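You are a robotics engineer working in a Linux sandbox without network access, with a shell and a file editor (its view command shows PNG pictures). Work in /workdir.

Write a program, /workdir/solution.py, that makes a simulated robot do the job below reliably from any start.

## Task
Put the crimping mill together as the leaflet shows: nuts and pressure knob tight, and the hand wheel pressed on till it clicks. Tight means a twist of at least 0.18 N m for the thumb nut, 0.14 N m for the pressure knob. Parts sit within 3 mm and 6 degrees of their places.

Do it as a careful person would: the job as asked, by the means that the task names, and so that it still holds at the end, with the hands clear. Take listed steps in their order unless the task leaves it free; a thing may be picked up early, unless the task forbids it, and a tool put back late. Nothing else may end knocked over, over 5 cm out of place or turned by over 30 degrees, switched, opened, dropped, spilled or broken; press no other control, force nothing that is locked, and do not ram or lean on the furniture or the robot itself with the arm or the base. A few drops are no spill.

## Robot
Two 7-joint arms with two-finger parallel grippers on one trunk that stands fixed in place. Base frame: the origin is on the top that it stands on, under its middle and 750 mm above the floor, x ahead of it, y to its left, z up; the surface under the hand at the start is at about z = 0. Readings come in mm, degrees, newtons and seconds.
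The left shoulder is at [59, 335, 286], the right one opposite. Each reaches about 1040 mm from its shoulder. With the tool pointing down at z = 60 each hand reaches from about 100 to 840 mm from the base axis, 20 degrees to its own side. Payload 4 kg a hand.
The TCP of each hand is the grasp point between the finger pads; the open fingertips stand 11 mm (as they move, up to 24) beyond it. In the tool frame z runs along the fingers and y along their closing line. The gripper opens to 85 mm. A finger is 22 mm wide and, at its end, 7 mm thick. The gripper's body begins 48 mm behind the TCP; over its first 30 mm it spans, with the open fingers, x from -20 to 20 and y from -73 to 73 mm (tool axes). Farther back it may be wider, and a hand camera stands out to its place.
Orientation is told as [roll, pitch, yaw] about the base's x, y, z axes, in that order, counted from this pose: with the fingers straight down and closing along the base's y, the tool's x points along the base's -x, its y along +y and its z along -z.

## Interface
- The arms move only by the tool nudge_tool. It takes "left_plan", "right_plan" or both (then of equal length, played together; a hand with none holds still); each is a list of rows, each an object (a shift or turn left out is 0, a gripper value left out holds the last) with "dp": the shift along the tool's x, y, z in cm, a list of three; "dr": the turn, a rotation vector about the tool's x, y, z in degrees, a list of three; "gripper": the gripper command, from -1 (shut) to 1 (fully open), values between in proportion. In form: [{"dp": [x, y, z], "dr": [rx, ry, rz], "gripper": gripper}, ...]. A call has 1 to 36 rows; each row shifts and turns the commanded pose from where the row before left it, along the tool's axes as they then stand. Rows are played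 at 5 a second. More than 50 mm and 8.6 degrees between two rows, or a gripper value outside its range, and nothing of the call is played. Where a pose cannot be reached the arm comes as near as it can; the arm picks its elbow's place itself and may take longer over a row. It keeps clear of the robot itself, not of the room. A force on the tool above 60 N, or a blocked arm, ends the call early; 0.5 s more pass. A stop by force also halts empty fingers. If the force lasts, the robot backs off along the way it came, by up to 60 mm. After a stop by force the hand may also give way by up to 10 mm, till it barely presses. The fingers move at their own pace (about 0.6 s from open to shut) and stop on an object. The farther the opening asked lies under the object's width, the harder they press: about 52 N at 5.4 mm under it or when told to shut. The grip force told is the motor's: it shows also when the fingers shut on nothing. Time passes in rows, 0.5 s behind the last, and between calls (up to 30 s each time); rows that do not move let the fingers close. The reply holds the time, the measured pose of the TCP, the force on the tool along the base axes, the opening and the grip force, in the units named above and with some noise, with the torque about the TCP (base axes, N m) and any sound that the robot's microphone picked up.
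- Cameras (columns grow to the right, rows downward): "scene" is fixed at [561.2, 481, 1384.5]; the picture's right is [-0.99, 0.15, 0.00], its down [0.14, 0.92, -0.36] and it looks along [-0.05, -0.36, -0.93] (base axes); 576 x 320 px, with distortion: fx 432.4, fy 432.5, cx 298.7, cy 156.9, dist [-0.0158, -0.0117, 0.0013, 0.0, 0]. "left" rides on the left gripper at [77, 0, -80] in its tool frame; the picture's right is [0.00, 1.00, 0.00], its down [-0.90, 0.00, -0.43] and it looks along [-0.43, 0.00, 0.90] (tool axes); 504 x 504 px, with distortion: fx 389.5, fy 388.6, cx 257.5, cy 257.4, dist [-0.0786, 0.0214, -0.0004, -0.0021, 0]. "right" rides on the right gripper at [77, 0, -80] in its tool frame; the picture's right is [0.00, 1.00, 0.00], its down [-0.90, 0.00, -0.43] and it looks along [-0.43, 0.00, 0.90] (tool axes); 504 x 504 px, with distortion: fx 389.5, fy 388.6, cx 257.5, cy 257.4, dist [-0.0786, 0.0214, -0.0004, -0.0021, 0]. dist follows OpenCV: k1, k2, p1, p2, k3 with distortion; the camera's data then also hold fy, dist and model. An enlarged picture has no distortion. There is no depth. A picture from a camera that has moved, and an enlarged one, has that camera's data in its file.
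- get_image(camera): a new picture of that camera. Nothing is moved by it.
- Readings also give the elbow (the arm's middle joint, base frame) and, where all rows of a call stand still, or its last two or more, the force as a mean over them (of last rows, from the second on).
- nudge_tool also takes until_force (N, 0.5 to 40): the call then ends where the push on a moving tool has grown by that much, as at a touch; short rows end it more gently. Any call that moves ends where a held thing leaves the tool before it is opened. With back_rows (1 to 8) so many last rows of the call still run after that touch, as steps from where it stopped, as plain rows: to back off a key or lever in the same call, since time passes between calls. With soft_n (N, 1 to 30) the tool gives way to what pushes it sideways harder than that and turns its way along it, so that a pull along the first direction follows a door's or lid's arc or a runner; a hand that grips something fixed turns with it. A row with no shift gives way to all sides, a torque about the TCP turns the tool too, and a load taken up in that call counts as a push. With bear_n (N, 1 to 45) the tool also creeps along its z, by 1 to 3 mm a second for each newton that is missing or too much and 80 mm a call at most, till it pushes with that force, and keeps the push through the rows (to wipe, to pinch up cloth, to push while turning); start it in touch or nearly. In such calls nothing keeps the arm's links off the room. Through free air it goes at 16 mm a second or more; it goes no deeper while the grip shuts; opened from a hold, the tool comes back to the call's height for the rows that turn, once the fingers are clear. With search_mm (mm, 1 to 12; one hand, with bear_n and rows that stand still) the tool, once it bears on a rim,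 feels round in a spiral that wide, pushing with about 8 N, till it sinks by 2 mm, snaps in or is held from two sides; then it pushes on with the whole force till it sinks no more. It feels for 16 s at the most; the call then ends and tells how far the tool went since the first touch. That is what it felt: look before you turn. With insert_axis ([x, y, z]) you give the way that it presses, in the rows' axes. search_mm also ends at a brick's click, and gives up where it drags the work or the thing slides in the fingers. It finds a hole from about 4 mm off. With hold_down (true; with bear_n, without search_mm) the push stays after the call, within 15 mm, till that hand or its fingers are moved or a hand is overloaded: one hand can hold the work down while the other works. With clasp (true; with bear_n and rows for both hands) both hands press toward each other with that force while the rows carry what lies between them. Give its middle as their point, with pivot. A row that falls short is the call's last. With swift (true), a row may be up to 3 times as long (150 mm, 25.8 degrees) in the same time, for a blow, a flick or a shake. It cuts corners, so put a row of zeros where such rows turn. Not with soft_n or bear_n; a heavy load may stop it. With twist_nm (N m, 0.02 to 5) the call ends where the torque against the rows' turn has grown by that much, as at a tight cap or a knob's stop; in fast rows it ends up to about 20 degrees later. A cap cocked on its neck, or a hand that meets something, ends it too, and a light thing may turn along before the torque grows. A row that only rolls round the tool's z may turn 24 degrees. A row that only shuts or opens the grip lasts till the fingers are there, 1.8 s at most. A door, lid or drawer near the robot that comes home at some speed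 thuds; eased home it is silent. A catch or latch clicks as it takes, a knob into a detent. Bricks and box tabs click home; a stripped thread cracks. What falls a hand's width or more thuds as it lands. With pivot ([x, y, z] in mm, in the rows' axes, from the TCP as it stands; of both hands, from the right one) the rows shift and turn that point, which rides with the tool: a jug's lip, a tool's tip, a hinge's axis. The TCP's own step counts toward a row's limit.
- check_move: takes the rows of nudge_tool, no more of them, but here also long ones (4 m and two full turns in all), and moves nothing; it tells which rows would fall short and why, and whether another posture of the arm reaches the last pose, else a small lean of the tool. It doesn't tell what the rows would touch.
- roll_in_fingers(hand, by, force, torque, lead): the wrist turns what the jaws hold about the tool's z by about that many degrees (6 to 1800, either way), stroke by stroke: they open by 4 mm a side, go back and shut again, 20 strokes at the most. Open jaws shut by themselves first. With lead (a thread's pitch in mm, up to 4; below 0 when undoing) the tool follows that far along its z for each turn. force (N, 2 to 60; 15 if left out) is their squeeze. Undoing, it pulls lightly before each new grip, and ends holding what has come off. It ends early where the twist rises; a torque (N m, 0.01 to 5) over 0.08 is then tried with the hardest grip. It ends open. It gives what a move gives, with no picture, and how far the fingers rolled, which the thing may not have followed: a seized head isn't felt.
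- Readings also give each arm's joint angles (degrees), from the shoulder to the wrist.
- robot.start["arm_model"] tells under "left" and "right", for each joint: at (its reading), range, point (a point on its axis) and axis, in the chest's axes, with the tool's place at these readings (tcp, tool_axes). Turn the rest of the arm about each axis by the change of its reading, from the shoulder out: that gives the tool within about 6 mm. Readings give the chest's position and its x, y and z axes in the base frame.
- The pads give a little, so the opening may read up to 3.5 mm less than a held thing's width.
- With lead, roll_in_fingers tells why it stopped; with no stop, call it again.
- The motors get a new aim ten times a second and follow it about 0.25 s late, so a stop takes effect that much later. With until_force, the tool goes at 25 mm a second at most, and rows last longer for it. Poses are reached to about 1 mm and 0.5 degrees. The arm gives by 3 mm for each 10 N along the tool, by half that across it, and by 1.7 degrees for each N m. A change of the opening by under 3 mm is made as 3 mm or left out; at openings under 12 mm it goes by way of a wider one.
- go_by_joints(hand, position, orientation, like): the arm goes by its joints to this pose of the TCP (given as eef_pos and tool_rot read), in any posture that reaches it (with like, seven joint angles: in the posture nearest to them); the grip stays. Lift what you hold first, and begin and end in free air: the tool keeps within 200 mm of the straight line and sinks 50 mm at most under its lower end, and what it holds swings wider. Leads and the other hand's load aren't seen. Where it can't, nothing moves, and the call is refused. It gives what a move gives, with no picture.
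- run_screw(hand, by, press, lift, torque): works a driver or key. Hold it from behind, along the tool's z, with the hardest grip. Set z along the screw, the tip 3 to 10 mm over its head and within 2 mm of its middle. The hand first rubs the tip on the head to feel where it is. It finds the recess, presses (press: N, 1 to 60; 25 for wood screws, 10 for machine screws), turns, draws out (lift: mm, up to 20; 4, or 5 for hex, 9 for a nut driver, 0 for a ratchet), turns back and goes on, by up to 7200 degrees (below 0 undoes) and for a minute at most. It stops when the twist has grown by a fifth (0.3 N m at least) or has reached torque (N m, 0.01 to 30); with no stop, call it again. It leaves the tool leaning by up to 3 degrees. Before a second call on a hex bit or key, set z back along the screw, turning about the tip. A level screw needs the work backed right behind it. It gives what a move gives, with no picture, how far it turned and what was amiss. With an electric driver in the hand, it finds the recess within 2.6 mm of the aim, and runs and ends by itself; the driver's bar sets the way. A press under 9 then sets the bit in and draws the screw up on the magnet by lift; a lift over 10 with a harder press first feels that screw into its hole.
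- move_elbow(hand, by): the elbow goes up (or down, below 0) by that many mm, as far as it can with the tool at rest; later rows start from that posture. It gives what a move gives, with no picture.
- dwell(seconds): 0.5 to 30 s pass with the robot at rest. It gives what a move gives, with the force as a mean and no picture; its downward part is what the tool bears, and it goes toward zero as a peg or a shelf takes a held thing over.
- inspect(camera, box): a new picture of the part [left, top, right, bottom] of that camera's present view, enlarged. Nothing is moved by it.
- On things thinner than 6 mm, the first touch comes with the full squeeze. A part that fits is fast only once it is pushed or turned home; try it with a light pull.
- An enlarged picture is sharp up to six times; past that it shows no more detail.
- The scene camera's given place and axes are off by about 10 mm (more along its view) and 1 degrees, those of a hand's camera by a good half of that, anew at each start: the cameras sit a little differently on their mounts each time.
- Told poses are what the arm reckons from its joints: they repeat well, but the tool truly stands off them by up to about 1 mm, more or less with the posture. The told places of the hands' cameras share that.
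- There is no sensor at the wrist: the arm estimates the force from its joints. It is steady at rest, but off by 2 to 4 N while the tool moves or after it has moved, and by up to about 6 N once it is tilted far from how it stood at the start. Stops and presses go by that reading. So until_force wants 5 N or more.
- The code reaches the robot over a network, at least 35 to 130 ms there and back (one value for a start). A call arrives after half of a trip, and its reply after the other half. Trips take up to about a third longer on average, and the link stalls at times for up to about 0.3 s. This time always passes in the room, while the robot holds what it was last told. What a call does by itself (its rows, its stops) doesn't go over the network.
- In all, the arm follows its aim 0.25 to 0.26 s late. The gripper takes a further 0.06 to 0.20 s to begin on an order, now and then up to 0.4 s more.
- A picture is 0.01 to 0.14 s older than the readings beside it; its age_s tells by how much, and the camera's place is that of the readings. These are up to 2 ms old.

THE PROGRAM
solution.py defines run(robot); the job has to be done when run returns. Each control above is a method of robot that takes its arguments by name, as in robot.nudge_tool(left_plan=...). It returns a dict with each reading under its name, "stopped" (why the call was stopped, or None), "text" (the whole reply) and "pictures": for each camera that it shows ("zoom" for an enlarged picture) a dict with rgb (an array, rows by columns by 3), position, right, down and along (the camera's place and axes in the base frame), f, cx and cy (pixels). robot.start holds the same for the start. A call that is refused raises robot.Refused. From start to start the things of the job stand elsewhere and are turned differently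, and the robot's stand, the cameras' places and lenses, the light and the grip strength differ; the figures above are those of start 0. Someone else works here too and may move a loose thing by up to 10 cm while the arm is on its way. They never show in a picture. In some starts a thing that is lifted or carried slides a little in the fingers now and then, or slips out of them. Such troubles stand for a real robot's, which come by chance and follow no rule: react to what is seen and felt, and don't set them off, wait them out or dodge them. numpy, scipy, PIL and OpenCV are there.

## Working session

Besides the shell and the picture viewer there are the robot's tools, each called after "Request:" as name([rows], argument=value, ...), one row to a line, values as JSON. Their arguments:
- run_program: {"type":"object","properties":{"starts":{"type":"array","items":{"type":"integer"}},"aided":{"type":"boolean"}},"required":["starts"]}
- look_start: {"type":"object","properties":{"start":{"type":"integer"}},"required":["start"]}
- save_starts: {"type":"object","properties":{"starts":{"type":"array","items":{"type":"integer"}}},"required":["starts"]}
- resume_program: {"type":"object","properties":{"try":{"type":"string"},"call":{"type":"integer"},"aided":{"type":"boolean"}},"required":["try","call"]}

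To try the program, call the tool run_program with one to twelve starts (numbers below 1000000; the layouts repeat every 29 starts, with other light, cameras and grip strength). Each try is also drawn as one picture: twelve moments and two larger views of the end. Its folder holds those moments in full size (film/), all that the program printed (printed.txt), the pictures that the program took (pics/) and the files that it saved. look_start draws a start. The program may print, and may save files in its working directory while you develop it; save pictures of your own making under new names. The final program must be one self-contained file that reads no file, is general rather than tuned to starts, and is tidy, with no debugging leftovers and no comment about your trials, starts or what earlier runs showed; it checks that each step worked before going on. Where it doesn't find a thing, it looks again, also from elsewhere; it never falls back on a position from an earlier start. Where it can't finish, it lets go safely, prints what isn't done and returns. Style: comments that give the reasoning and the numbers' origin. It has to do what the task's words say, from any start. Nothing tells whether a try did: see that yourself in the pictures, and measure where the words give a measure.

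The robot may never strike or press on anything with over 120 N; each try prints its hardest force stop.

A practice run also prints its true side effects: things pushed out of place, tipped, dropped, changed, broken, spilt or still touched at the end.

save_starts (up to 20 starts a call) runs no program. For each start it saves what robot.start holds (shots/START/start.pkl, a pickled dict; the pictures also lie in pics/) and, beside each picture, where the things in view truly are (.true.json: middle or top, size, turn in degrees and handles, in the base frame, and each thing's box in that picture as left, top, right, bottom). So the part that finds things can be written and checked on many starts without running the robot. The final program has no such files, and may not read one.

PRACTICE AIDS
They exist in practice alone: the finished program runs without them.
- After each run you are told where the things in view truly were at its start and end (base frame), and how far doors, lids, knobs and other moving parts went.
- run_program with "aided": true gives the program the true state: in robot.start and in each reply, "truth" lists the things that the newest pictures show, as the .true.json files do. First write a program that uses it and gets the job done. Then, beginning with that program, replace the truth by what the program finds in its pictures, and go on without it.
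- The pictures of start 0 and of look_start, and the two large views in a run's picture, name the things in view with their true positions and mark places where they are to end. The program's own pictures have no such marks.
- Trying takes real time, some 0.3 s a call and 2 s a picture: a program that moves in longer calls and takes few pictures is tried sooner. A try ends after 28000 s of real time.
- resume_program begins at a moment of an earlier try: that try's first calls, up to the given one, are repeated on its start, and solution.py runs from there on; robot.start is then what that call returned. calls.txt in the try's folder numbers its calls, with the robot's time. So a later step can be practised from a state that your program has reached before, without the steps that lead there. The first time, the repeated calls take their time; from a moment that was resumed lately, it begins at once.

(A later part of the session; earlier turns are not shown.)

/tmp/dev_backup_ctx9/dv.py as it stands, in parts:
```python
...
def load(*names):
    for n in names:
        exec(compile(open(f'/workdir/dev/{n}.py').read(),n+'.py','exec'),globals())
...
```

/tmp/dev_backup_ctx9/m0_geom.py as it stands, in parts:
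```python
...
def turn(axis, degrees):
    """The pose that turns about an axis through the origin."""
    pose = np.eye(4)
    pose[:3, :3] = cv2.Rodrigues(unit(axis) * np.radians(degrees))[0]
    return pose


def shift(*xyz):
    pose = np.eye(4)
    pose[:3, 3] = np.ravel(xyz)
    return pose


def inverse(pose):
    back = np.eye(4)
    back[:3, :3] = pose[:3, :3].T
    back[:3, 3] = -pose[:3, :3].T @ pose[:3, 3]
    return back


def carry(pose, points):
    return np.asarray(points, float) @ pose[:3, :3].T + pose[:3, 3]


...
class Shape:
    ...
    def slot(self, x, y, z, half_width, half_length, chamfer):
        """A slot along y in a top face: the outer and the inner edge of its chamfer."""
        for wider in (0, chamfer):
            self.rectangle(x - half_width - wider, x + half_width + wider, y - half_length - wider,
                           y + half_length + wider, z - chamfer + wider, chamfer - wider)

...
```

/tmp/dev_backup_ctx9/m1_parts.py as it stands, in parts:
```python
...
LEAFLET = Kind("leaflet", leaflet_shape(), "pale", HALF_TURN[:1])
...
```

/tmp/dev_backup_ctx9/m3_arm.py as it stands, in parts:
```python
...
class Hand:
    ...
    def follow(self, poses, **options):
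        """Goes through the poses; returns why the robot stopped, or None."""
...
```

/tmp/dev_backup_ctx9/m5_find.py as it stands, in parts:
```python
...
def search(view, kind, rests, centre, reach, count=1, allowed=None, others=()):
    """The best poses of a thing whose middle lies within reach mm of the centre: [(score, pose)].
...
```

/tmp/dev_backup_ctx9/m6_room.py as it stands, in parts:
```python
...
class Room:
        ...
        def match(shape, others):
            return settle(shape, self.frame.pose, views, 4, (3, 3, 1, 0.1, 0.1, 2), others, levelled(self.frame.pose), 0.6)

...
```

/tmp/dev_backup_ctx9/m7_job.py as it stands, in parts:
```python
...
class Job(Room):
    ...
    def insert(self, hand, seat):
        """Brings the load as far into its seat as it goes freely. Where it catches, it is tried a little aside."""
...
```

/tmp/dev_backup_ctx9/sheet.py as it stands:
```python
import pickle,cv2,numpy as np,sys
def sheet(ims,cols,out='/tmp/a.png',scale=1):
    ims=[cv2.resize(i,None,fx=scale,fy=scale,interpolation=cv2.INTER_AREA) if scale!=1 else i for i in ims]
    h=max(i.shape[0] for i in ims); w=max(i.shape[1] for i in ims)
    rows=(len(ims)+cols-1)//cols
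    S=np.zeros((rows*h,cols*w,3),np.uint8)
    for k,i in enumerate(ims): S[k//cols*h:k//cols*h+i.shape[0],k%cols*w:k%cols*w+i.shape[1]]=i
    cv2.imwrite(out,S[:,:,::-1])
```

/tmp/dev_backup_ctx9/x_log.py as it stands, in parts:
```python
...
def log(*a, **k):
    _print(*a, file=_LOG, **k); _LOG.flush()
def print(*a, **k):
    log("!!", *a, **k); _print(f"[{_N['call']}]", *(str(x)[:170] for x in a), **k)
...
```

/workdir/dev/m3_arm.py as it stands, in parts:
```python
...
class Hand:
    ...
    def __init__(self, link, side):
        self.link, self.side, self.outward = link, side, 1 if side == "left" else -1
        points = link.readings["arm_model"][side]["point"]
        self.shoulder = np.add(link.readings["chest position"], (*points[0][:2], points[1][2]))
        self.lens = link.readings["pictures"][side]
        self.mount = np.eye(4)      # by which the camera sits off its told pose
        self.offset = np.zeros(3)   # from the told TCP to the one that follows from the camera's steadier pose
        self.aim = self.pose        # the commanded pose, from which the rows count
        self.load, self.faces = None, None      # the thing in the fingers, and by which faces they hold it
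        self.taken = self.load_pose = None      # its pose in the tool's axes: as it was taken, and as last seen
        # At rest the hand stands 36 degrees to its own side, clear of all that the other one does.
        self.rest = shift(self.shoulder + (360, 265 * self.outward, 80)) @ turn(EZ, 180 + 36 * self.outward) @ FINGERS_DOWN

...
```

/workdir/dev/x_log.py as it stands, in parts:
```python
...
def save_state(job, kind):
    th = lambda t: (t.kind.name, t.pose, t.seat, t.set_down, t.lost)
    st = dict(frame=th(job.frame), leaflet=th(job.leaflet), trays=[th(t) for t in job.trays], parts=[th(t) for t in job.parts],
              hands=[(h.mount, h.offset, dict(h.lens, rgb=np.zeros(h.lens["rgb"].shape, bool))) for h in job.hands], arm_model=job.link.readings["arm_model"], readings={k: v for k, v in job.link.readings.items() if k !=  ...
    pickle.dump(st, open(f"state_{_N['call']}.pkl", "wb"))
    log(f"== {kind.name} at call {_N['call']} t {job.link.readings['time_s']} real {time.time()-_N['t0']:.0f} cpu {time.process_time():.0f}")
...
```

```bash
cd /workdir/runs; awk '/^== upper roller/{p=1} /^== pressure bar/{p=0} p' 029_start58/log.txt | grep -v '^      #' | cut -c1-170; ls 029_start58 | grep -E "s0(4[89]|5[0-4])"; grep -E "plan paper|read paper" 029_start58/log.txt | tail -12 | cut -c1-150
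```

```text
== upper roller at call 448 t 695.8 real 1599 cpu 241
   read upper roller merit 0.88 at [ 575.5 -330.9   24.9] tilt 0 moved [-0.4  -0.   -1.02  0.    0.3   0.14]
   plan upper roller  right cost 0.0 drop 0.0 tilt 0 lean 0 hold 1.00
   frame True sup 0.93 n 236 moved [-0.2   0.16 -0.21 -0.01 -0.01  0.11]
   load firm 0.45 n 428 slid 0.51  moved [ 0.28  0.08 -0.35  0.   -0.34  0.03]
   frame True sup 0.87 n 522 moved [ 0.1   0.05  0.22  0.   -0.07 -0.02]
   load firm 0.44 n 426 slid 0.56 SLID moved [  5.07   0.09  10.84   0.   -14.87  -0.01]
   load firm 0.47 n 396 slid 0.54  moved [ 0.29 -0.02  0.48  0.   -0.57 -0.1 ]
   frame True sup 0.92 n 542 moved [-0.3  -0.07 -0.26  0.    0.08 -0.01]
   inserted [-0.21  0.41 -0.02 -0.11 -0.02 -0.2 ]
   frame True sup 0.88 n 656 moved [ 0.41 -0.26  0.35  0.01 -0.14 -0.09]
   seat upper roller off [-0.46  0.5   0.89 -0.01  0.15  0.18] 13 [(0.6, 408, 62.4), (0.54, 442, 62.6), (0.52, 452, 62.9)]
== top bearing at call 476 t 733.1 real 1651 cpu 246
   read top bearing merit 0.76 at [ 711.5 -238.6   14. ] tilt 1 moved [-0.31  0.48  0.95  0.01 -0.67 -0.63]
   plan top bearing  right cost 0.5 drop 7.0 tilt 1 lean 0 hold 0.95
   load firm 0.76 n 260 slid 0.76  moved [-0.1   0.05 -0.15 -0.47  0.01  0.  ]
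   frame True sup 0.89 n 440 moved [-0.01  0.16 -0.01 -0.03  0.11  0.04]
   load firm 0.75 n 264 slid 0.76  moved [-0.03  0.12  0.03  0.33  0.09  0.07]
   frame True sup 0.88 n 426 moved [-0.17 -0.2  -0.22 -0.02  0.04 -0.08]
   inserted [-0.12  0.16  7.59 -0.12  0.09  0.29]
   frame True sup 0.91 n 469 moved [0.08 0.36 0.22 0.06 0.01 0.07]
   seat top bearing off [-0.02 -0.16 -0.27  0.    0.06 -0.33] 11 [(0.93, 194, 70.4), (0.75, 208, 71.5), (0.63, 214, 73.8)]
== top bearing at call 498 t 762.3 real 1697 cpu 250
   read top bearing merit 0.93 at [687.  -95.   14.3] tilt 0 moved [-0.49  0.22  0.42  0.09  0.33  0.36]
   plan top bearing  right cost 0.9 drop 7.0 tilt 0 lean 0 hold 0.85
   load firm 0.79 n 263 slid 0.79  moved [-0.27  0.22 -0.39 -0.01  0.13 -0.02]
   frame True sup 0.93 n 381 moved [ 0.08 -0.03  0.15  0.02  0.04 -0.03]
   load firm 0.80 n 252 slid 0.80  moved [-0.02  0.05 -0.    0.11  0.05  0.02]
   frame True sup 0.88 n 375 moved [ 0.   -0.21 -0.49 -0.05  0.01  0.06]
   inserted [-0.31 -0.31  8.93 -0.09  0.21 -0.04]
   frame True sup 0.78 n 488 moved [-0.01  0.09  0.32 -0.03 -0.1  -0.04]
   frame True sup 0.82 n 675 moved [-0.54 -0.25 -0.19  0.05  0.09 -0.07]
   frame True sup 0.81 n 842 moved [-0.19 -0.05  0.05 -0.02  0.01 -0.04]
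   seat top bearing off [-0.84 -0.24 10.92 -0.17  3.42  0.05] 33 [(0.8, 876, 81.6), (0.79, 876, 81.6), (0.41, 908, 83.8)]
!! Trying again: the top bearing isn't seen in its seat.
   frame True sup 0.81 n 320 moved [ 0.34  0.48  0.31 -0.   -0.11  0.11]
== top bearing at call 533 t 805.5 real 1757 cpu 256
   frame True sup 0.78 n 421 moved [ 0.36 -0.26 -0.23 -0.01  0.04 -0.05]
   frame True sup 0.87 n 674 moved [-0.27  0.11 -0.15  0.04  0.1  -0.03]
   frame True sup 0.80 n 850 moved [-0.36 -0.41  0.15 -0.02 -0.03 -0.04]
   seat top bearing off [-0.85 -0.58 10.91 -0.31  3.51  0.14] 33 [(0.86, 833, 81.7), (0.86, 833, 81.7), (0.5, 630, 78.5)]
   read top bearing merit 0.82 at [378.2 -74.8  81.5] tilt 3 moved [-0.49  1.09 -0.18  0.28 -0.09 -0.12]
   plan top bearing  left cost 2.4 drop 7.0 tilt 3 lean 0 hold 0.85
   load firm 0.89 n 257 slid 0.90  moved [ 0.6   0.12  1.37  0.11  0.07 -0.07]
   frame True sup 0.85 n 350 moved [ 1.37 -0.35 -0.01 -0.   -0.09  0.1 ]
   load firm 0.90 n 256 slid 0.90  moved [-0.03 -0.02  0.02 -0.05  0.12  0.  ]
   frame True sup 0.86 n 348 moved [-0.31 -0.36 -0.04 -0.03 -0.   -0.02]
   inserted [ 0.05  0.07  4.91 -0.1   0.01  0.11]
   frame True sup 0.89 n 419 moved [ 0.36 -0.   -0.02  0.02 -0.02  0.02]
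   seat top bearing off [ 0.04  0.05 -0.01 -0.36  0.16  0.11] 11 [(0.95, 202, 71.2), (0.95, 174, 70.6), (0.72, 206, 72.8)]
s0480_examtopbearing.jpg
s0488_load.jpg
s0491_load.jpg
s0498_seattopbearing.jpg
s0502_examtopbearing.jpg
s0510_load.jpg
s0513_load.jpg
s0529_seattopbearing.jpg
s0542_seattopbearing.jpg
s0549_examtopbearing.jpg
   plan paper guide  right cost 2.1 drop 1.0 tilt 6 lean 5 hold 1.00
   read paper guide merit 0.76 at [ 879.8 -251.2    9.4] tilt 2 moved [-0.17 -0.04  0.6  -0.31  1.21  0.98]
   plan paper guide  right cost 4.7 drop 1.0 tilt 32 lean 30 hold 0.57
   read paper guide merit 0.77 at [ 863.7 -266.9    4. ] tilt 90
   read paper guide merit 0.39 at [774.3 -89.4  10. ] tilt 0
   read paper guide merit 0.78 at [ 863.7 -266.9    4. ] tilt 90
   read paper guide merit 0.64 at [ 864.1 -267.4    4.5] tilt 80 moved [-0.43 -0.18  0.65 -0.17 -9.71  0.87]
   plan paper guide PARK [470.  45.   4.] right cost 26.7 drop 0.0 tilt 30 lean 20 hold 0.39
   read paper guide merit 0.72 at [468.6  45.5   3.2] tilt 89 moved [-0.8   0.41  1.37  0.06 -1.28 -0.23]
   plan paper guide PARK [470.  45.  10.] right cost 12.2 drop 0.0 tilt 49 lean 40 hold 0.29
   read paper guide merit 0.84 at [470.   44.    9.3] tilt 0 moved [-0.94  0.55 -0.51  0.15  0.5  -0.14]
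   plan paper guide  left cost 0.0 drop 1.0 tilt 0 lean 0 hold 1.00
```

```bash
cd /workdir/runs; python3 - <<'E'
import re,glob,collections
L=collections.defaultdict(list);S=collections.defaultdict(list);X=collections.defaultdict(list);F=[]
for f in sorted(glob.glob('02[79]_start*/log.txt')):
    k=None
    for l in open(f):
        m=re.match(r'== (.*) at call',l)
        if m:k=m[1]
        m=re.match(r'   load firm ([\d.]+) n (\d+) slid ([\d.]+)',l)
        if m:L[k].append(max(float(m[1]),float(m[3])))
        m=re.match(r'   seat (.*) off .*\] (\d+) \[\(([\d.]+)',l)
        if m:S[m[1]].append(float(m[3]))
        m=re.match(r'   read (.*) merit ([\d.]+) .*moved',l)
        if m:X[m[1]].append(float(m[2]))
        m=re.match(r'   frame (\w+) sup ([\d.]+) n (\d+)',l)
        if m:F.append((float(m[2]),int(m[3]),m[1],k,f[:12]))
for n,D in (('load',L),('seat',S),('exam',X)):
    print(n)
    for k,v in D.items(): print('  ',k,len(v),sorted(v)[:8],'med',sorted(v)[len(v)//2])
print(sorted(F)[:14],len(F))
E
tail -3 029_start82/log.txt 029_start84/log.txt 2>&1 | cut -c1-200
```

```text
load
   feed table 18 [0.79, 0.79, 0.8, 0.81, 0.82, 0.83, 0.84, 0.84] med 0.85
   delivery table 13 [0.82, 0.82, 0.83, 0.83, 0.83, 0.83, 0.86, 0.86] med 0.86
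   paper guide 48 [0.8, 0.8, 0.81, 0.82, 0.83, 0.85, 0.85, 0.85] med 0.89
   low bearing 23 [0.9, 0.9, 0.9, 0.91, 0.93, 0.94, 0.95, 0.95] med 0.96
   lower roller 10 [0.73, 0.75, 0.83, 0.85, 0.86, 0.86, 0.86, 0.87] med 0.86
   middle bearing 21 [0.81, 0.81, 0.82, 0.84, 0.87, 0.87, 0.88, 0.88] med 0.89
   upper roller 11 [0.51, 0.54, 0.56, 0.65, 0.68, 0.8, 0.8, 0.85] med 0.8
   top bearing 23 [0.76, 0.76, 0.76, 0.77, 0.79, 0.8, 0.8, 0.8] med 0.84
   pressure bar 13 [0.76, 0.81, 0.83, 0.84, 0.84, 0.85, 0.85, 0.85] med 0.85
   yoke 12 [0.89, 0.89, 0.9, 0.9, 0.9, 0.91, 0.91, 0.91] med 0.91
   thumb nut 24 [0.84, 0.89, 0.9, 0.92, 0.92, 0.92, 0.92, 0.93] med 0.95
   pressure knob 14 [0.91, 0.91, 0.95, 0.95, 0.95, 0.95, 0.96, 0.96] med 0.96
   hand wheel 12 [0.74, 0.77, 0.81, 0.82, 0.86, 0.87, 0.87, 0.88] med 0.87
seat
   feed table 13 [0.14, 0.19, 0.19, 0.19, 0.2, 0.21, 0.81, 0.84] med 0.81
   delivery table 6 [0.91, 0.92, 0.93, 0.93, 0.98, 0.99] med 0.93
   paper guide 12 [0.85, 0.86, 0.87, 0.88, 0.94, 0.96, 0.96, 0.96] med 0.96
   low bearing 11 [0.65, 0.7, 0.71, 0.77, 0.78, 0.79, 0.83, 0.84] med 0.79
   lower roller 5 [0.74, 0.79, 0.81, 0.82, 0.85] med 0.81
   middle bearing 10 [0.79, 0.81, 0.84, 0.84, 0.87, 0.87, 0.89, 0.9] med 0.87
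   upper roller 5 [0.6, 0.74, 0.84, 0.88, 0.9] med 0.84
   top bearing 12 [0.8, 0.86, 0.87, 0.92, 0.93, 0.93, 0.95, 0.95] med 0.95
   pressure bar 5 [0.75, 0.76, 0.79, 0.79, 0.83] med 0.79
   yoke 5 [0.84, 0.87, 0.89, 0.91, 0.93] med 0.89
   thumb nut 10 [0.75, 0.89, 0.91, 0.91, 0.91, 0.91, 0.92, 0.92] med 0.91
   pressure knob 5 [0.88, 0.88, 0.91, 0.98, 0.99] med 0.91
exam
   feed table 53 [0.39, 0.65, 0.67, 0.67, 0.67, 0.67, 0.67, 0.68] med 0.77
   delivery table 30 [0.69, 0.71, 0.71, 0.72, 0.72, 0.72, 0.72, 0.72] med 0.74
   paper guide 28 [0.64, 0.64, 0.64, 0.68, 0.69, 0.71, 0.72, 0.72] med 0.81
   low bearing 26 [0.0, 0.74, 0.76, 0.77, 0.77, 0.8, 0.8, 0.81] med 0.95
   lower roller 8 [0.52, 0.69, 0.7, 0.74, 0.76, 0.79, 0.79, 0.82] med 0.76
   middle bearing 18 [0.42, 0.69, 0.7, 0.74, 0.74, 0.78, 0.8, 0.82] med 0.83
   upper roller 8 [0.72, 0.73, 0.77, 0.78, 0.83, 0.83, 0.88, 0.9] med 0.83
   top bearing 19 [0.67, 0.73, 0.76, 0.77, 0.79, 0.82, 0.85, 0.86] med 0.9
   pressure bar 9 [0.79, 0.8, 0.84, 0.87, 0.88, 0.93, 0.95, 0.97] med 0.88
   yoke 9 [0.38, 0.88, 0.89, 0.91, 0.93, 0.94, 0.95, 0.95] med 0.93
   thumb nut 22 [0.59, 0.64, 0.64, 0.65, 0.66, 0.67, 0.68, 0.68] med 0.73
   pressure knob 7 [0.5, 0.52, 0.83, 0.9, 0.94, 0.95, 1.0] med 0.9
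   hand wheel 12 [0.19, 0.41, 0.41, 0.53, 0.53, 0.53, 0.55, 0.82] med 0.55
[(0.0, 53, 'False', 'hand wheel', '027_start3/l'), (0.01, 62, 'False', 'hand wheel', '027_start3/l'), (0.01, 65, 'False', 'hand wheel', '027_start3/l'), (0.01, 66, 'False', 'hand wheel', '027_start3/l'), (0.02, 55, 'False', 'hand wheel', '027_start3/l'), (0.02, 60, 'False', 'hand wheel', '027_start3/l'), (0.02, 63, 'False', 'hand wheel', '027_start3/l'), (0.02, 65, 'False', 'hand wheel', '027_start3/l'), (0.02, 65, 'False', 'hand wheel', '027_start3/l'), (0.02, 66, 'False', 'hand wheel', '027_start3/l'), (0.02, 68, 'False', 'hand wheel', '027_start3/l'), (0.03, 56, 'False', 'hand wheel', '027_start3/l'), (0.03, 58, 'False', 'hand wheel', '027_start3/l'), (0.03, 60, 'False', 'hand wheel', '027_start3/l')] 897
tail: option used in invalid context -- 3
```

```bash
cd /workdir/runs; ls 029_start58 | grep -E "s04[567]"; python3 -c "
import cv2,numpy as np,glob
fs=sorted(glob.glob('029_start58/s046*_load.jpg'))[:1]+glob.glob('029_start58/s047*_seatupper*.jpg')
ims=[cv2.imread(f) for f in fs]; print(fs,[i.shape for i in ims])
cv2.imwrite('/tmp/v.jpg',np.vstack([i[:504,:1008] for i in ims]))"
```

```text
s0453_examupperroller.jpg
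s0463_load.jpg
s0466_load.jpg
s0469_load.jpg
s0476_seatupperroller.jpg
['029_start58/s0463_load.jpg', '029_start58/s0476_seatupperroller.jpg'] [(504, 1008, 3), (504, 1008, 3)]
```

View /tmp/v.jpg

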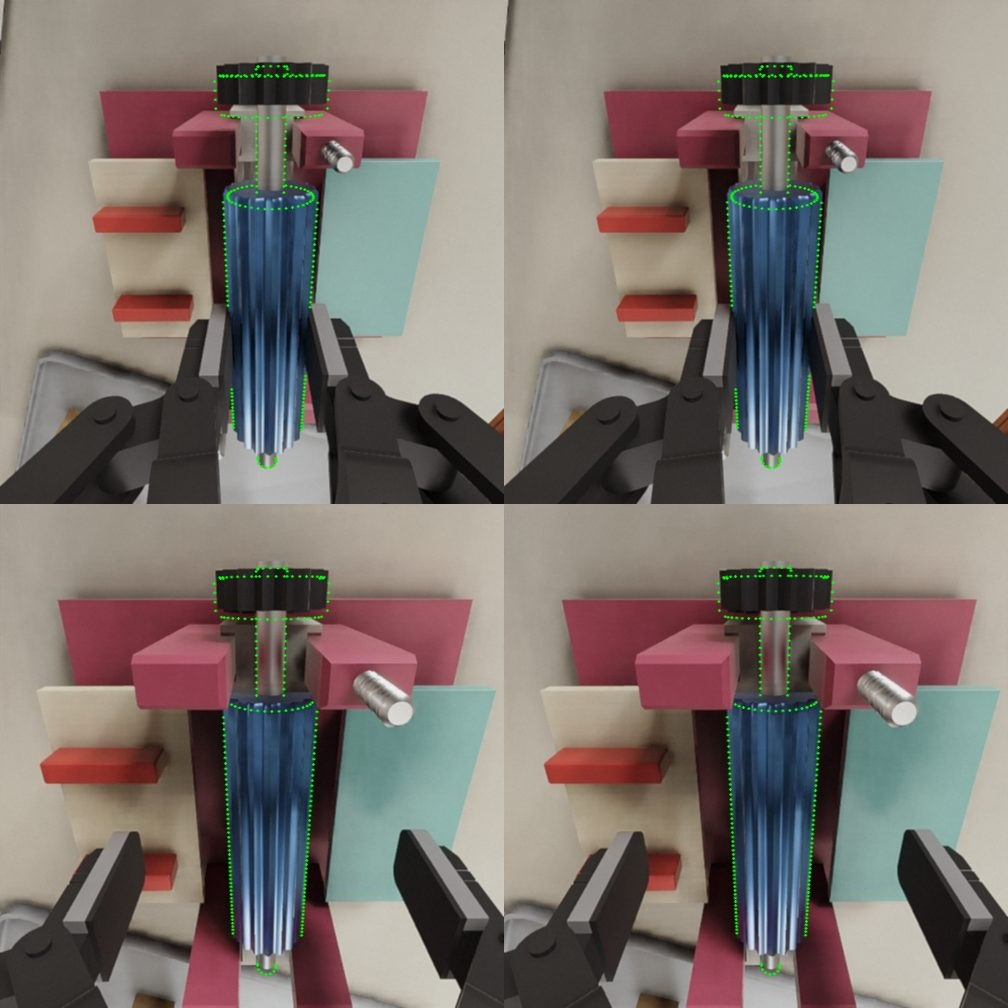

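```bash
cd /workdir/dev
cat dv.py; sed -n 95,215p m0_geom.py
```

```text
import pickle,sys,glob,time
import numpy as np, cv2
from sheet import sheet
np.set_printoptions(precision=2,suppress=True,linewidth=170)
def load(*names):
    for n in names:
        exec(compile(open(f'/workdir/dev/{n}.py').read(),n+'.py','exec'),globals())
def cam_of(p):
    C=np.eye(4); M=np.array([p['right'],p['down'],p['along']]).T
    U,_,V=np.linalg.svd(M); C[:3,:3]=U@V; C[:3,3]=p['position']; return C
def overlay(view,items,scale=1,others=()):
    im=cv2.resize(view.rgb,None,fx=scale,fy=scale,interpolation=cv2.INTER_CUBIC) if scale!=1 else view.rgb.copy()
    im=np.ascontiguousarray(im)
    for k,(sh,T) in enumerate(items):
        pts,_=view.edges_of(sh,T,others)
        for u in view.project(carry(T,pts)):
            u=(u+.5)*scale-.5
            cv2.circle(im,(int(round(u[0]*16)),int(round(u[1]*16))),14,[(0,255,0),(0,80,255),(255,255,0),(255,0,255)][k%4],-1,cv2.LINE_AA,4)
    return im
import json
def zv(f):
    j=json.load(open(f[:-4]+'.json')); rgb=np.ascontiguousarray(cv2.imread(f)[:,:,::-1])
    told=upright(j['down'],j['along'],j['position'])
    return View(rgb,j['f'],(j['cx'],j['cy']),told,[(hand_shape(85,False),told@inverse(NOMINAL_MOUNT))])
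def sv(S,k):
    d=S['views'][k]
    return View(cv2.imdecode(d['rgb'],1),d['f'],d['c'],d['camera'],[(hand_shape(85,False),d['told']@inverse(NOMINAL_MOUNT))] if k!='scene' else [])
load(*[f[:-3] for f in sorted(glob.glob('m[0-8]_*.py'))])
def run_state(run, call=None):
    fs=sorted(glob.glob(f'/workdir/runs/{run}/state_*.pkl'),key=lambda f:int(f.split('_')[-1][:-4]))
    return pickle.load(open(fs[0] if call is None else f'/workdir/runs/{run}/state_{call}.pkl','rb'))
def run_view(run, call, mount=None, opening=85):
    f=glob.glob(f'/workdir/runs/{run}/pics/{call:03d}_zoom.png')[0]; v=zv(f); v.told=v.camera.copy(); v.tool=v.told@inverse(NOMINAL_MOUNT)
    v.blockers=[(hand_shape(round(opening),False),v.tool)]
    if mount is not None: v.camera=v.told@mount
    return v
def pano(run, first, mount):
    h=Hand.__new__(Hand); h.lens={'rgb':np.zeros((504,504,3)),'f':389.5}; it=iter(range(first,first+4))
    h.picture=lambda box: run_view(run,next(it),mount)
    return h.panorama()
KINDS = {k.name: k for k in (*PARTS, FRAME, ROLLER_TRAY, YOKE_TRAY, BARE_TRAY, LEAFLET)}
def job_from(run, call):
    st=run_state(run,call)
    class R: pass
    r=R(); r.start=dict(st["readings"], pictures={s: h[2] for s, h in zip(("left", "right"), st["hands"])})
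    job=Job(r)
    def th(n,p,s,d,l=False):
        t=Thing(KINDS[n],p); t.seat,t.set_down,t.lost=s,d,l; return t
    job.frame, job.leaflet = th(*st["frame"]), th(*st["leaflet"])
    job.trays, job.parts = [th(*t) for t in st["trays"]], [th(*t) for t in st["parts"]]
    for h,(m,o,_) in zip(job.hands,st["hands"]): h.mount,h.offset=m,o; h.aim=h.pose
    return job
def place(h,P):
    h.link.readings[f'{h.side}_eef_pos']=P[:3,3]-h.offset; h.link.readings[f'{h.side}_tool_rot']=Rotation.from_matrix((P@inverse(FINGERS_DOWN))[:3,:3]).as_euler('xyz',degrees=True); h.aim=h.pose
def told(p,r):
    P=shift(p); P[:3,:3]=Rotation.from_euler('xyz',r,degrees=True).as_matrix(); return P@FINGERS_DOWN
def pics_before(run, call):
    """numbers of the zoom pictures, in the order taken, with my call numbers"""
    zs=sorted(int(f.split('/')[-1].split('_')[0]) for f in glob.glob(f'/workdir/runs/{run}/pics/*_zoom.png'))
    calls=[int(l.split()[0]) for l in open(f'/workdir/runs/{run}/calls.txt') if 'inspect' in l]
    return dict(zip(calls,zs))
def graded(view,shape,pose,others=(),scale=2,crop=None):
    pts,n=view.edges_of(shape,pose,others); px=view.project(carry(pose,pts)); pl,st=view.steps_across(px,n,3)
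    al=max(1.2,.2*view.scale_at(pose[:3,3])); ag=(np.sqrt(np.clip((st-FAINT)/(PLAIN-FAINT),0,1))*(np.abs(pl)<al)).max(1)
    im=cv2.resize(view.rgb,None,fx=scale,fy=scale,interpolation=cv2.INTER_CUBIC)
    for u,a in zip(px,ag):
        u=(u+.5)*scale-.5; cv2.circle(im,(int(u[0]*16),int(u[1]*16)),20,(0,255,0) if a>.5 else (255,0,0),-1,cv2.LINE_AA,4)
    return im


def turned_about(pose, rotation, point):
    return shift(point) @ rotation @ shift(-np.asarray(point)) @ pose


def levelled(pose):
    return upright(pose[:3, 1], EZ, pose[:3, 3])


def information_about(axes, spread):
    """A spread (mm, degrees) that holds in these axes, given in a part's own, as an information matrix for the part."""
    back = axes[:3, :3].T
    lever = np.cross(np.eye(3), axes[:3, 3]).T * np.pi / 180
    change = np.block([[back, back @ lever], [np.zeros((3, 3)), back]])
    return change.T @ np.diag(1 / np.square(np.array(spread, float))) @ change


# ---------------------------------------------------------------- shapes
class Shape:
    """A thing as the program knows it: edges to match in pictures, and boxes and rods that hide and block."""

    def __init__(self, spacing=2.0, rough=0.2, backdrop=False):
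        """spacing is that of the edge points, and rough how far the true edges stray from them (mm), as on a knurl.

        A backdrop is a thing in whose outline others are to be sought.
        """
        self.spacing, self.rough, self.backdrop = spacing, rough, backdrop
        self.points, self.tangents, self.sunk = np.zeros((0, 3)), np.zeros((0, 3)), np.zeros(0)
        self.boxes, self.rods, self.outlined = [], [], []

    def add_edge(self, points, tangents, sunk=0.0):
        """sunk is the depth of an edge that lies in a hollow which the boxes leave out."""
        self.points, self.tangents = np.vstack([self.points, points]), np.vstack([self.tangents, tangents])
        self.sunk = np.r_[self.sunk, np.full(len(points), sunk)]

    def line(self, a, b, sunk=0.0):
        a, b = np.array(a, float), np.array(b, float)
        count = max(1, int(np.linalg.norm(b - a) / self.spacing))
        at = (np.arange(count)[:, None] + 0.5) / count
        self.add_edge(a + (b - a) * at, np.tile(unit(b - a), (count, 1)), sunk)

    def rectangle(self, x0, x1, y0, y1, z, sunk=0.0):
        corners = [(x0, y0, z), (x1, y0, z), (x1, y1, z), (x0, y1, z)]
        for a, b in zip(corners, corners[1:] + corners[:1]):
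            self.line(a, b, sunk)

    def slot(self, x, y, z, half_width, half_length, chamfer):
        """A slot along y in a top face: the outer and the inner edge of its chamfer."""
        for wider in (0, chamfer):
            self.rectangle(x - half_width - wider, x + half_width + wider, y - half_length - wider,
                           y + half_length + wider, z - chamfer + wider, chamfer - wider)

    def arc(self, centre, axis, radius, first=0, last=360, least=4):
        """Part of a circle round a coordinate axis (0, 1 or 2); angles count from the next axis."""
        u, v = np.eye(3)[(axis + 1) % 3], np.eye(3)[(axis + 2) % 3]
        count = max(least, int(np.radians(last - first) * radius / self.spacing))
        at = np.radians(first + (last - first) * (np.arange(count)[:, None] + 0.5) / count)
        self.add_edge(centre + radius * (np.cos(at) * u + np.sin(at) * v), np.cos(at) * v - np.sin(at) * u)

    def box(self, x0, x1, y0, y1, z0, z1, edges=True):
        low, high = np.minimum((x0, y0, z0), (x1, y1, z1)), np.maximum((x0, y0, z0), (x1, y1, z1))
        self.boxes.append((shift((low + high) / 2), (high - low) / 2))
        if edges:
            self.rectangle(x0, x1, y0, y1, z0)
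            self.rectangle(x0, x1, y0, y1, z1)
            for x, y in itertools.product((x0, x1), (y0, y1)):
                self.line((x, y, z0), (x, y, z1))

    def rod(self, centre, axis, first, last, radius, rims=(1, 1), outline=True):
        """A cylinder along a coordinate axis, from centre + first to centre + last."""
        along = np.eye(3)[axis]
        entry = (shift(centre + along * (first + last) / 2) @ swing(EZ, along), radius, abs(last - first) / 2)
        self.rods.append(entry)
        if outline:
            self.outlined.append(entry)
        for end, wanted in zip((first, last), rims):
            if wanted:
                self.arc(centre + along * end, axis, radius)

    def include(self, other, pose):
        """Adds another shape, which stands at this pose."""
        self.add_edge(carry(pose, other.points), other.tangents @ pose[:3, :3].T, other.sunk)
        for mine, its in ((self.boxes, other.boxes), (self.rods, other.rods), (self.outlined, other.outlined)):
            mine += [(pose @ place, *sizes) for place, *sizes in its]

    def edges_from(self, eye):
        """The edge points that this eye sees and their tangents, with the outlines that the rods have from there."""
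        points, tangents = [self.points], [self.tangents]
        for pose, radius, half in self.outlined:
            local = carry(inverse(pose), eye)
            reach = np.hypot(*local[:2])
            if reach > 1.5 * radius:
                count = max(2, int(2 * half / self.spacing))
                z = ((np.arange(count) + 0.5) / count * 2 - 1) * half
                for side in (-1, 1):
                    at = np.arctan2(local[1], local[0]) + side * np.arccos(radius / reach)
                    touch = np.tile((radius * np.cos(at), radius * np.sin(at)), (count, 1))
                    points.append(carry(pose, np.c_[touch, z]))
                    tangents.append(np.tile(pose[:3, 2], (count, 1)))
        points, tangents = np.vstack(points), np.vstack(tangents)
        probes = points.copy()
        probes[:len(self.sunk), 2] += self.sunk
        seen = (self.entry(eye, probes, -0.15) >= 1) & (np.abs((unit(points - eye) * tangents).sum(1)) < 0.97)
        return points[seen], tangents[seen]

    def entry(self, eye, points, margin):
        """Where the ray from the eye (0) through each point (1) enters the shape, grown by the margin; inf for a miss."""
        first = np.full(len(points), np.inf)
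        with np.errstate(divide="ignore", invalid="ignore"):
            for pose, half in self.boxes:
                start, ray = (eye - pose[:3, 3]) @ pose[:3, :3], (points - eye) @ pose[:3, :3]
                t0, t1 = (-half - margin - start) / ray, (half + margin - start) / ray
                enter, leave = np.minimum(t0, t1).max(1), np.maximum(t0, t1).min(1)
                first = np.where((enter < leave) & (leave > 0) & (enter < first), enter, first)
            for pose, radius, half in self.rods:
                start, ray = (eye - pose[:3, 3]) @ pose[:3, :3], (points - eye) @ pose[:3, :3]
                a, b = (ray[:, :2] ** 2).sum(1), ray[:, :2] @ start[:2]
                root = np.sqrt(b * b - a * (start[:2] @ start[:2] - (radius + margin) ** 2))
                t0, t1 = (-half - margin - start[2]) / ray[:, 2], (half + margin - start[2]) / ray[:, 2]
                enter = np.maximum((-b - root) / a, np.minimum(t0, t1))
```

```bash
cd /workdir/dev; export OMP_NUM_THREADS=1; cat > /tmp/hr.py <<'E'
import sys; sys.path.insert(0,'/workdir/dev')
from dv import *
import re,glob
for f in sorted(glob.glob('../runs/029_start*/log.txt')):
    sts=glob.glob(f.replace('log.txt','state_*.pkl'))
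    if not sts: continue
    st=pickle.load(open(sts[0],'rb')); leaf=st['leaflet'][1]; am=st['arm_model']; chest=np.array(st['readings']['chest position'])
    bp,half=LEAFLET.shape.boxes[0]; board=leaf@bp; out=[]
    for l in open(f):
        m=re.search(r'#(\d+) .*nudge_ (\w) .* j=(\[.*\])',l)
        if not m: continue
        A=am['left' if m[2]=='l' else 'right']; j=eval(m[3]); T=np.eye(4); pts=[]
        for k in range(7):
            p=np.array(A['point'][k],float); pts.append(carry(T,p)+chest)
            T=T@shift(p)@turn(np.array(A['axis'][k],float),j[k]-A['at'][k])@shift(-p)
        P=np.vstack([np.linspace(pts[1],pts[3],30),np.linspace(pts[3],pts[5],20)]); loc=carry(inverse(board),P)
        d=np.linalg.norm(loc-np.clip(loc,-half,half),axis=1); out.append((round(d.min()),int(m[1]),m[2],int(d.argmin()),j[1],j[2]))
    print(f[12:19],sorted(out)[:5])
E
python3 /tmp/hr.py
```

```text
start58 [(57, 174, 'r', 9, 76, -18), (62, 180, 'r', 9, 74, -16), (66, 301, 'r', 9, 72, -35), (68, 256, 'r', 9, 71, -16), (70, 270, 'r', 8, 67, 19)]
start59 [(62, 115, 'r', 6, 64, 7), (87, 38, 'r', 3, 41, 30), (91, 210, 'r', 3, 39, -49), (92, 40, 'r', 2, 31, 47), (92, 231, 'r', 3, 36, -39)]
start60 [(69, 244, 'r', 11, 74, -17), (73, 169, 'r', 11, 73, 0), (83, 392, 'r', 10, 68, 2), (88, 185, 'r', 8, 63, 11), (91, 327, 'r', 9, 63, 1)]
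start62 [(103, 96, 'r', 5, 47, 25), (108, 46, 'r', 5, 44, 2), (113, 50, 'r', 2, 34, 37), (113, 871, 'r', 5, 52, -98), (114, 418, 'r', 5, 51, -97)]
start64 [(86, 90, 'r', 9, 66, 6), (94, 204, 'r', 7, 60, 10), (96, 30, 'r', 7, 57, -51), (98, 265, 'r', 7, 60, -2), (99, 232, 'r', 7, 61, -8)]
start68 [(96, 134, 'r', 6, 54, 13), (98, 125, 'r', 8, 64, 15), (107, 252, 'r', 4, 46, -17), (108, 208, 'r', 4, 46, -12), (109, 230, 'r', 4, 45, -7)]
start73 [(78, 358, 'l', 7, 61, -54), (79, 365, 'l', 7, 62, -5), (82, 494, 'l', 8, 64, 28), (85, 535, 'l', 8, 65, -3), (94, 283, 'l', 6, 54, 24)]
start74 [(79, 170, 'r', 11, 73, -20), (86, 319, 'r', 7, 60, 19), (87, 43, 'r', 6, 55, 38), (88, 137, 'r', 9, 67, -19), (88, 207, 'r', 7, 63, -17)]
start77 [(58, 308, 'r', 15, 82, -41), (62, 185, 'r', 9, 74, -21), (69, 236, 'r', 8, 70, -24), (75, 291, 'r', 9, 70, -16), (80, 139, 'r', 6, 59, -29)]
start80 [(77, 152, 'r', 9, 68, -37), (96, 43, 'r', 9, -60, -138), (103, 146, 'r', 8, 56, -39), (125, 55, 'r', 6, -42, -86), (138, 241, 'r', 4, 34, -43)]
```

```bash
cd /workdir/dev; cat ed.py; sed -n 1,94p m0_geom.py | grep -E "^(def|import|from|[A-Z])" ; sed -n 215,271p m0_geom.py; cat t3.py
```

```text
def sub(path, old, new, count=1):
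    s=open(path).read()
    assert s.count(old)>=1, (path, old[:60])
    assert count!=1 or s.count(old)==1, ('many', path, old[:60])
    open(path,'w').write(s.replace(old,new))
def block(path, start, end, new):
    s=open(path).read(); a=s.index(start); b=s.index(end,a+len(start)) if end else len(s)
    open(path,'w').write(s[:a]+new+s[b:])
import contextlib
import copy
import functools
import itertools
import cv2
import numpy as np
from scipy.optimize import least_squares
from scipy.spatial import ConvexHull
from scipy.spatial.transform import Rotation
EX, EY, EZ = np.eye(3)
def turn(axis, degrees):
def shift(*xyz):
def inverse(pose):
def carry(pose, points):
def unit(v):
def small_move(twist):
def twist_of(pose):
def apart(a, b):
def apart_in_turn(pose, poses):
def angle_between(a, b):
def heading(v):
def wrap(degrees):
def swing(a, b):
def upright(side, up, origin=(0, 0, 0)):
                enter = np.maximum((-b - root) / a, np.minimum(t0, t1))
                leave = np.minimum((-b + root) / a, np.maximum(t0, t1))
                first = np.where((enter < leave) & (leave > 0) & (enter < first), enter, first)
        return first

    def sketch(self, eye):
        """A thinned-out look from the eye's side: 100 edge points, their tangents, and 60 points on the faces."""
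        return self.sketch_from(tuple(np.rint(unit(eye - self.middle) * 8)))

    @functools.cache
    def sketch_from(self, direction):
        eye = self.middle + 20 * self.radius * unit(direction)
        points, tangents = self.edges_from(eye)
        # Edges of a rare direction get more than their share, else any long line would match a long part.
        axes = np.abs(tangents).argmax(1)
        shares = np.cumsum(np.bincount(axes)[axes] ** -0.5)
        some = np.searchsorted(shares, (np.arange(100) + 0.5) / 100 * shares[-1])
        faces = self.skin[self.entry(eye, self.skin, -0.15) >= 1]
        return points[some], tangents[some], faces[np.linspace(0, len(faces) - 1, 60).astype(int)]

    def skin(self):
        """Points all over the surface, 4 mm apart, and wider apart on what is bulky."""
        def spread(half, step):
            return np.linspace(-half, half, int(np.ceil(2 * half / step)) + 1)

        points = []
        for pose, half in self.boxes:
            step = max(4.0, half.max() / 12)
            grid = np.stack(np.meshgrid(*[spread(h, step) for h in half]), -1).reshape(-1, 3)
            points.append(carry(pose, grid[np.isclose(np.abs(grid), half).any(1)]))
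        for pose, radius, half in self.rods:
            step = max(4.0, radius / 4)
            rings = [(radius, z) for z in spread(half, step)]
            rings += [(r, z) for r in np.arange(radius - step, 0, -step) for z in (-half, half)]
            for r, z in rings:
                at = spread(np.pi, step / max(r, 2 * step))
                points.append(carry(pose, np.c_[r * np.cos(at), r * np.sin(at), np.full(len(at), z)]))
        return np.vstack(points)

    def corners(self):
        """For each box and rod, the points that span it."""
        cube, at = np.array(list(itertools.product((-1, 1), repeat=3))), np.radians(np.arange(0, 720, 30))
        drum = np.c_[np.cos(at), np.sin(at), np.repeat((-1, 1), 12)]
        return ([carry(pose, cube * half) for pose, half in self.boxes]
                + [carry(pose, drum * (radius, radius, half)) for pose, radius, half in self.rods])

    def middle(self):
        return (self.skin.min(0) + self.skin.max(0)) / 2

    def radius(self):
        return np.linalg.norm(self.skin - self.middle, axis=1).max()


# offline: plan the whole job on the detections
from dv import *
import pickle
K={k.name:k for k in PARTS}
class R: pass
def make(n):
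    S=pickle.load(open(f'../runs/026_start{n}/survey.pkl','rb')); r=R(); r.start=pickle.load(open(f'../shots/{n}/start.pkl','rb'))
    job=Job(r); job.frame=Thing(FRAME,S['frame'])
    tr,pa,le=pickle.load(open(f'/tmp/det{n}.pkl','rb'))
    job.parts=[Thing(KINDS[k],P) for k,P in pa]; job.trays=[Thing(KINDS[k],P) for k,P in tr]; job.leaflet=Thing(LEAFLET,le)
    return job
def place(h,P):
    h.link.readings[f'{h.side}_eef_pos']=P[:3,3]; h.link.readings[f'{h.side}_tool_rot']=Rotation.from_matrix((P@inverse(FINGERS_DOWN))[:3,:3]).as_euler('xyz',degrees=True)
if __name__=='__main__':
  for n in map(int,sys.argv[1:]):
    print('== layout',n); job=make(n); t0=time.time()
    for h in job.hands: place(h,h.rest)
    if job.loose(WHEEL): job.choose_front()
    le,job.leaflet=job.leaflet,None; h=job.hand_for(job.frame.middle); P,c=job.viewpoints(h,job.frame.middle,(400,)); job.leaflet=le; print('   high viewpoints',int(((P@NOMINAL_MOUNT)[:,2,2]<-0.65).sum()))
    print('   frame',job.frame.pose[:2,3],'heading %.0f'%heading(job.frame.pose[:3,0]),[round(job.holding_pose(h,job.frame.pose)[0],1) for h in job.hands],'%.0fs'%(time.time()-t0))
    line=[]
    for k in PARTS:
        for seat in k.seats:
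            for step in range(4):
                L=job.loose(k)
                if not L:
                    t=Thing(k,None); t.seat=job.free_seats(k)[0]; job.parts.append(t); job.move_frame(job.frame.pose); line.append(k.name[:5]+' ?'); break
                t,p=min(((t,job.plan(t)) for t in L),key=lambda e:e[1].cost if e[1] else 99)
                if not p:
                    line.append(f'{k.name[:5]} NONE tilt {k.tilt(t.pose):.0f} at {t.middle.round()}'); t.seat=job.free_seats(k)[0]; job.move_frame(job.frame.pose); break
                line.append(f"{k.name[:5]}{'' if p.seat is not None else ' PARK'} {p.hand.side[0]}{p.cost:.1f}"+(f"[{k.tilt(t.pose):.0f}: {tilt_of(t.pose@p.grip):.0f}>{tilt_of(p.target@p.grip):.0f} h{p.faces.hold(p.grip):.1f}]" if p.cost>3 else ''))
                place(p.hand,shift(0,0,40)@p.target@p.grip); place(job.other(p.hand),job.other(p.hand).rest)
                if p.seat is None: t.pose=p.target; t.set_down=True
                else: t.seat=p.seat; job.move_frame(job.frame.pose); break
    print('  ','; '.join(line),'%.0fs'%(time.time()-t0),flush=True)
```

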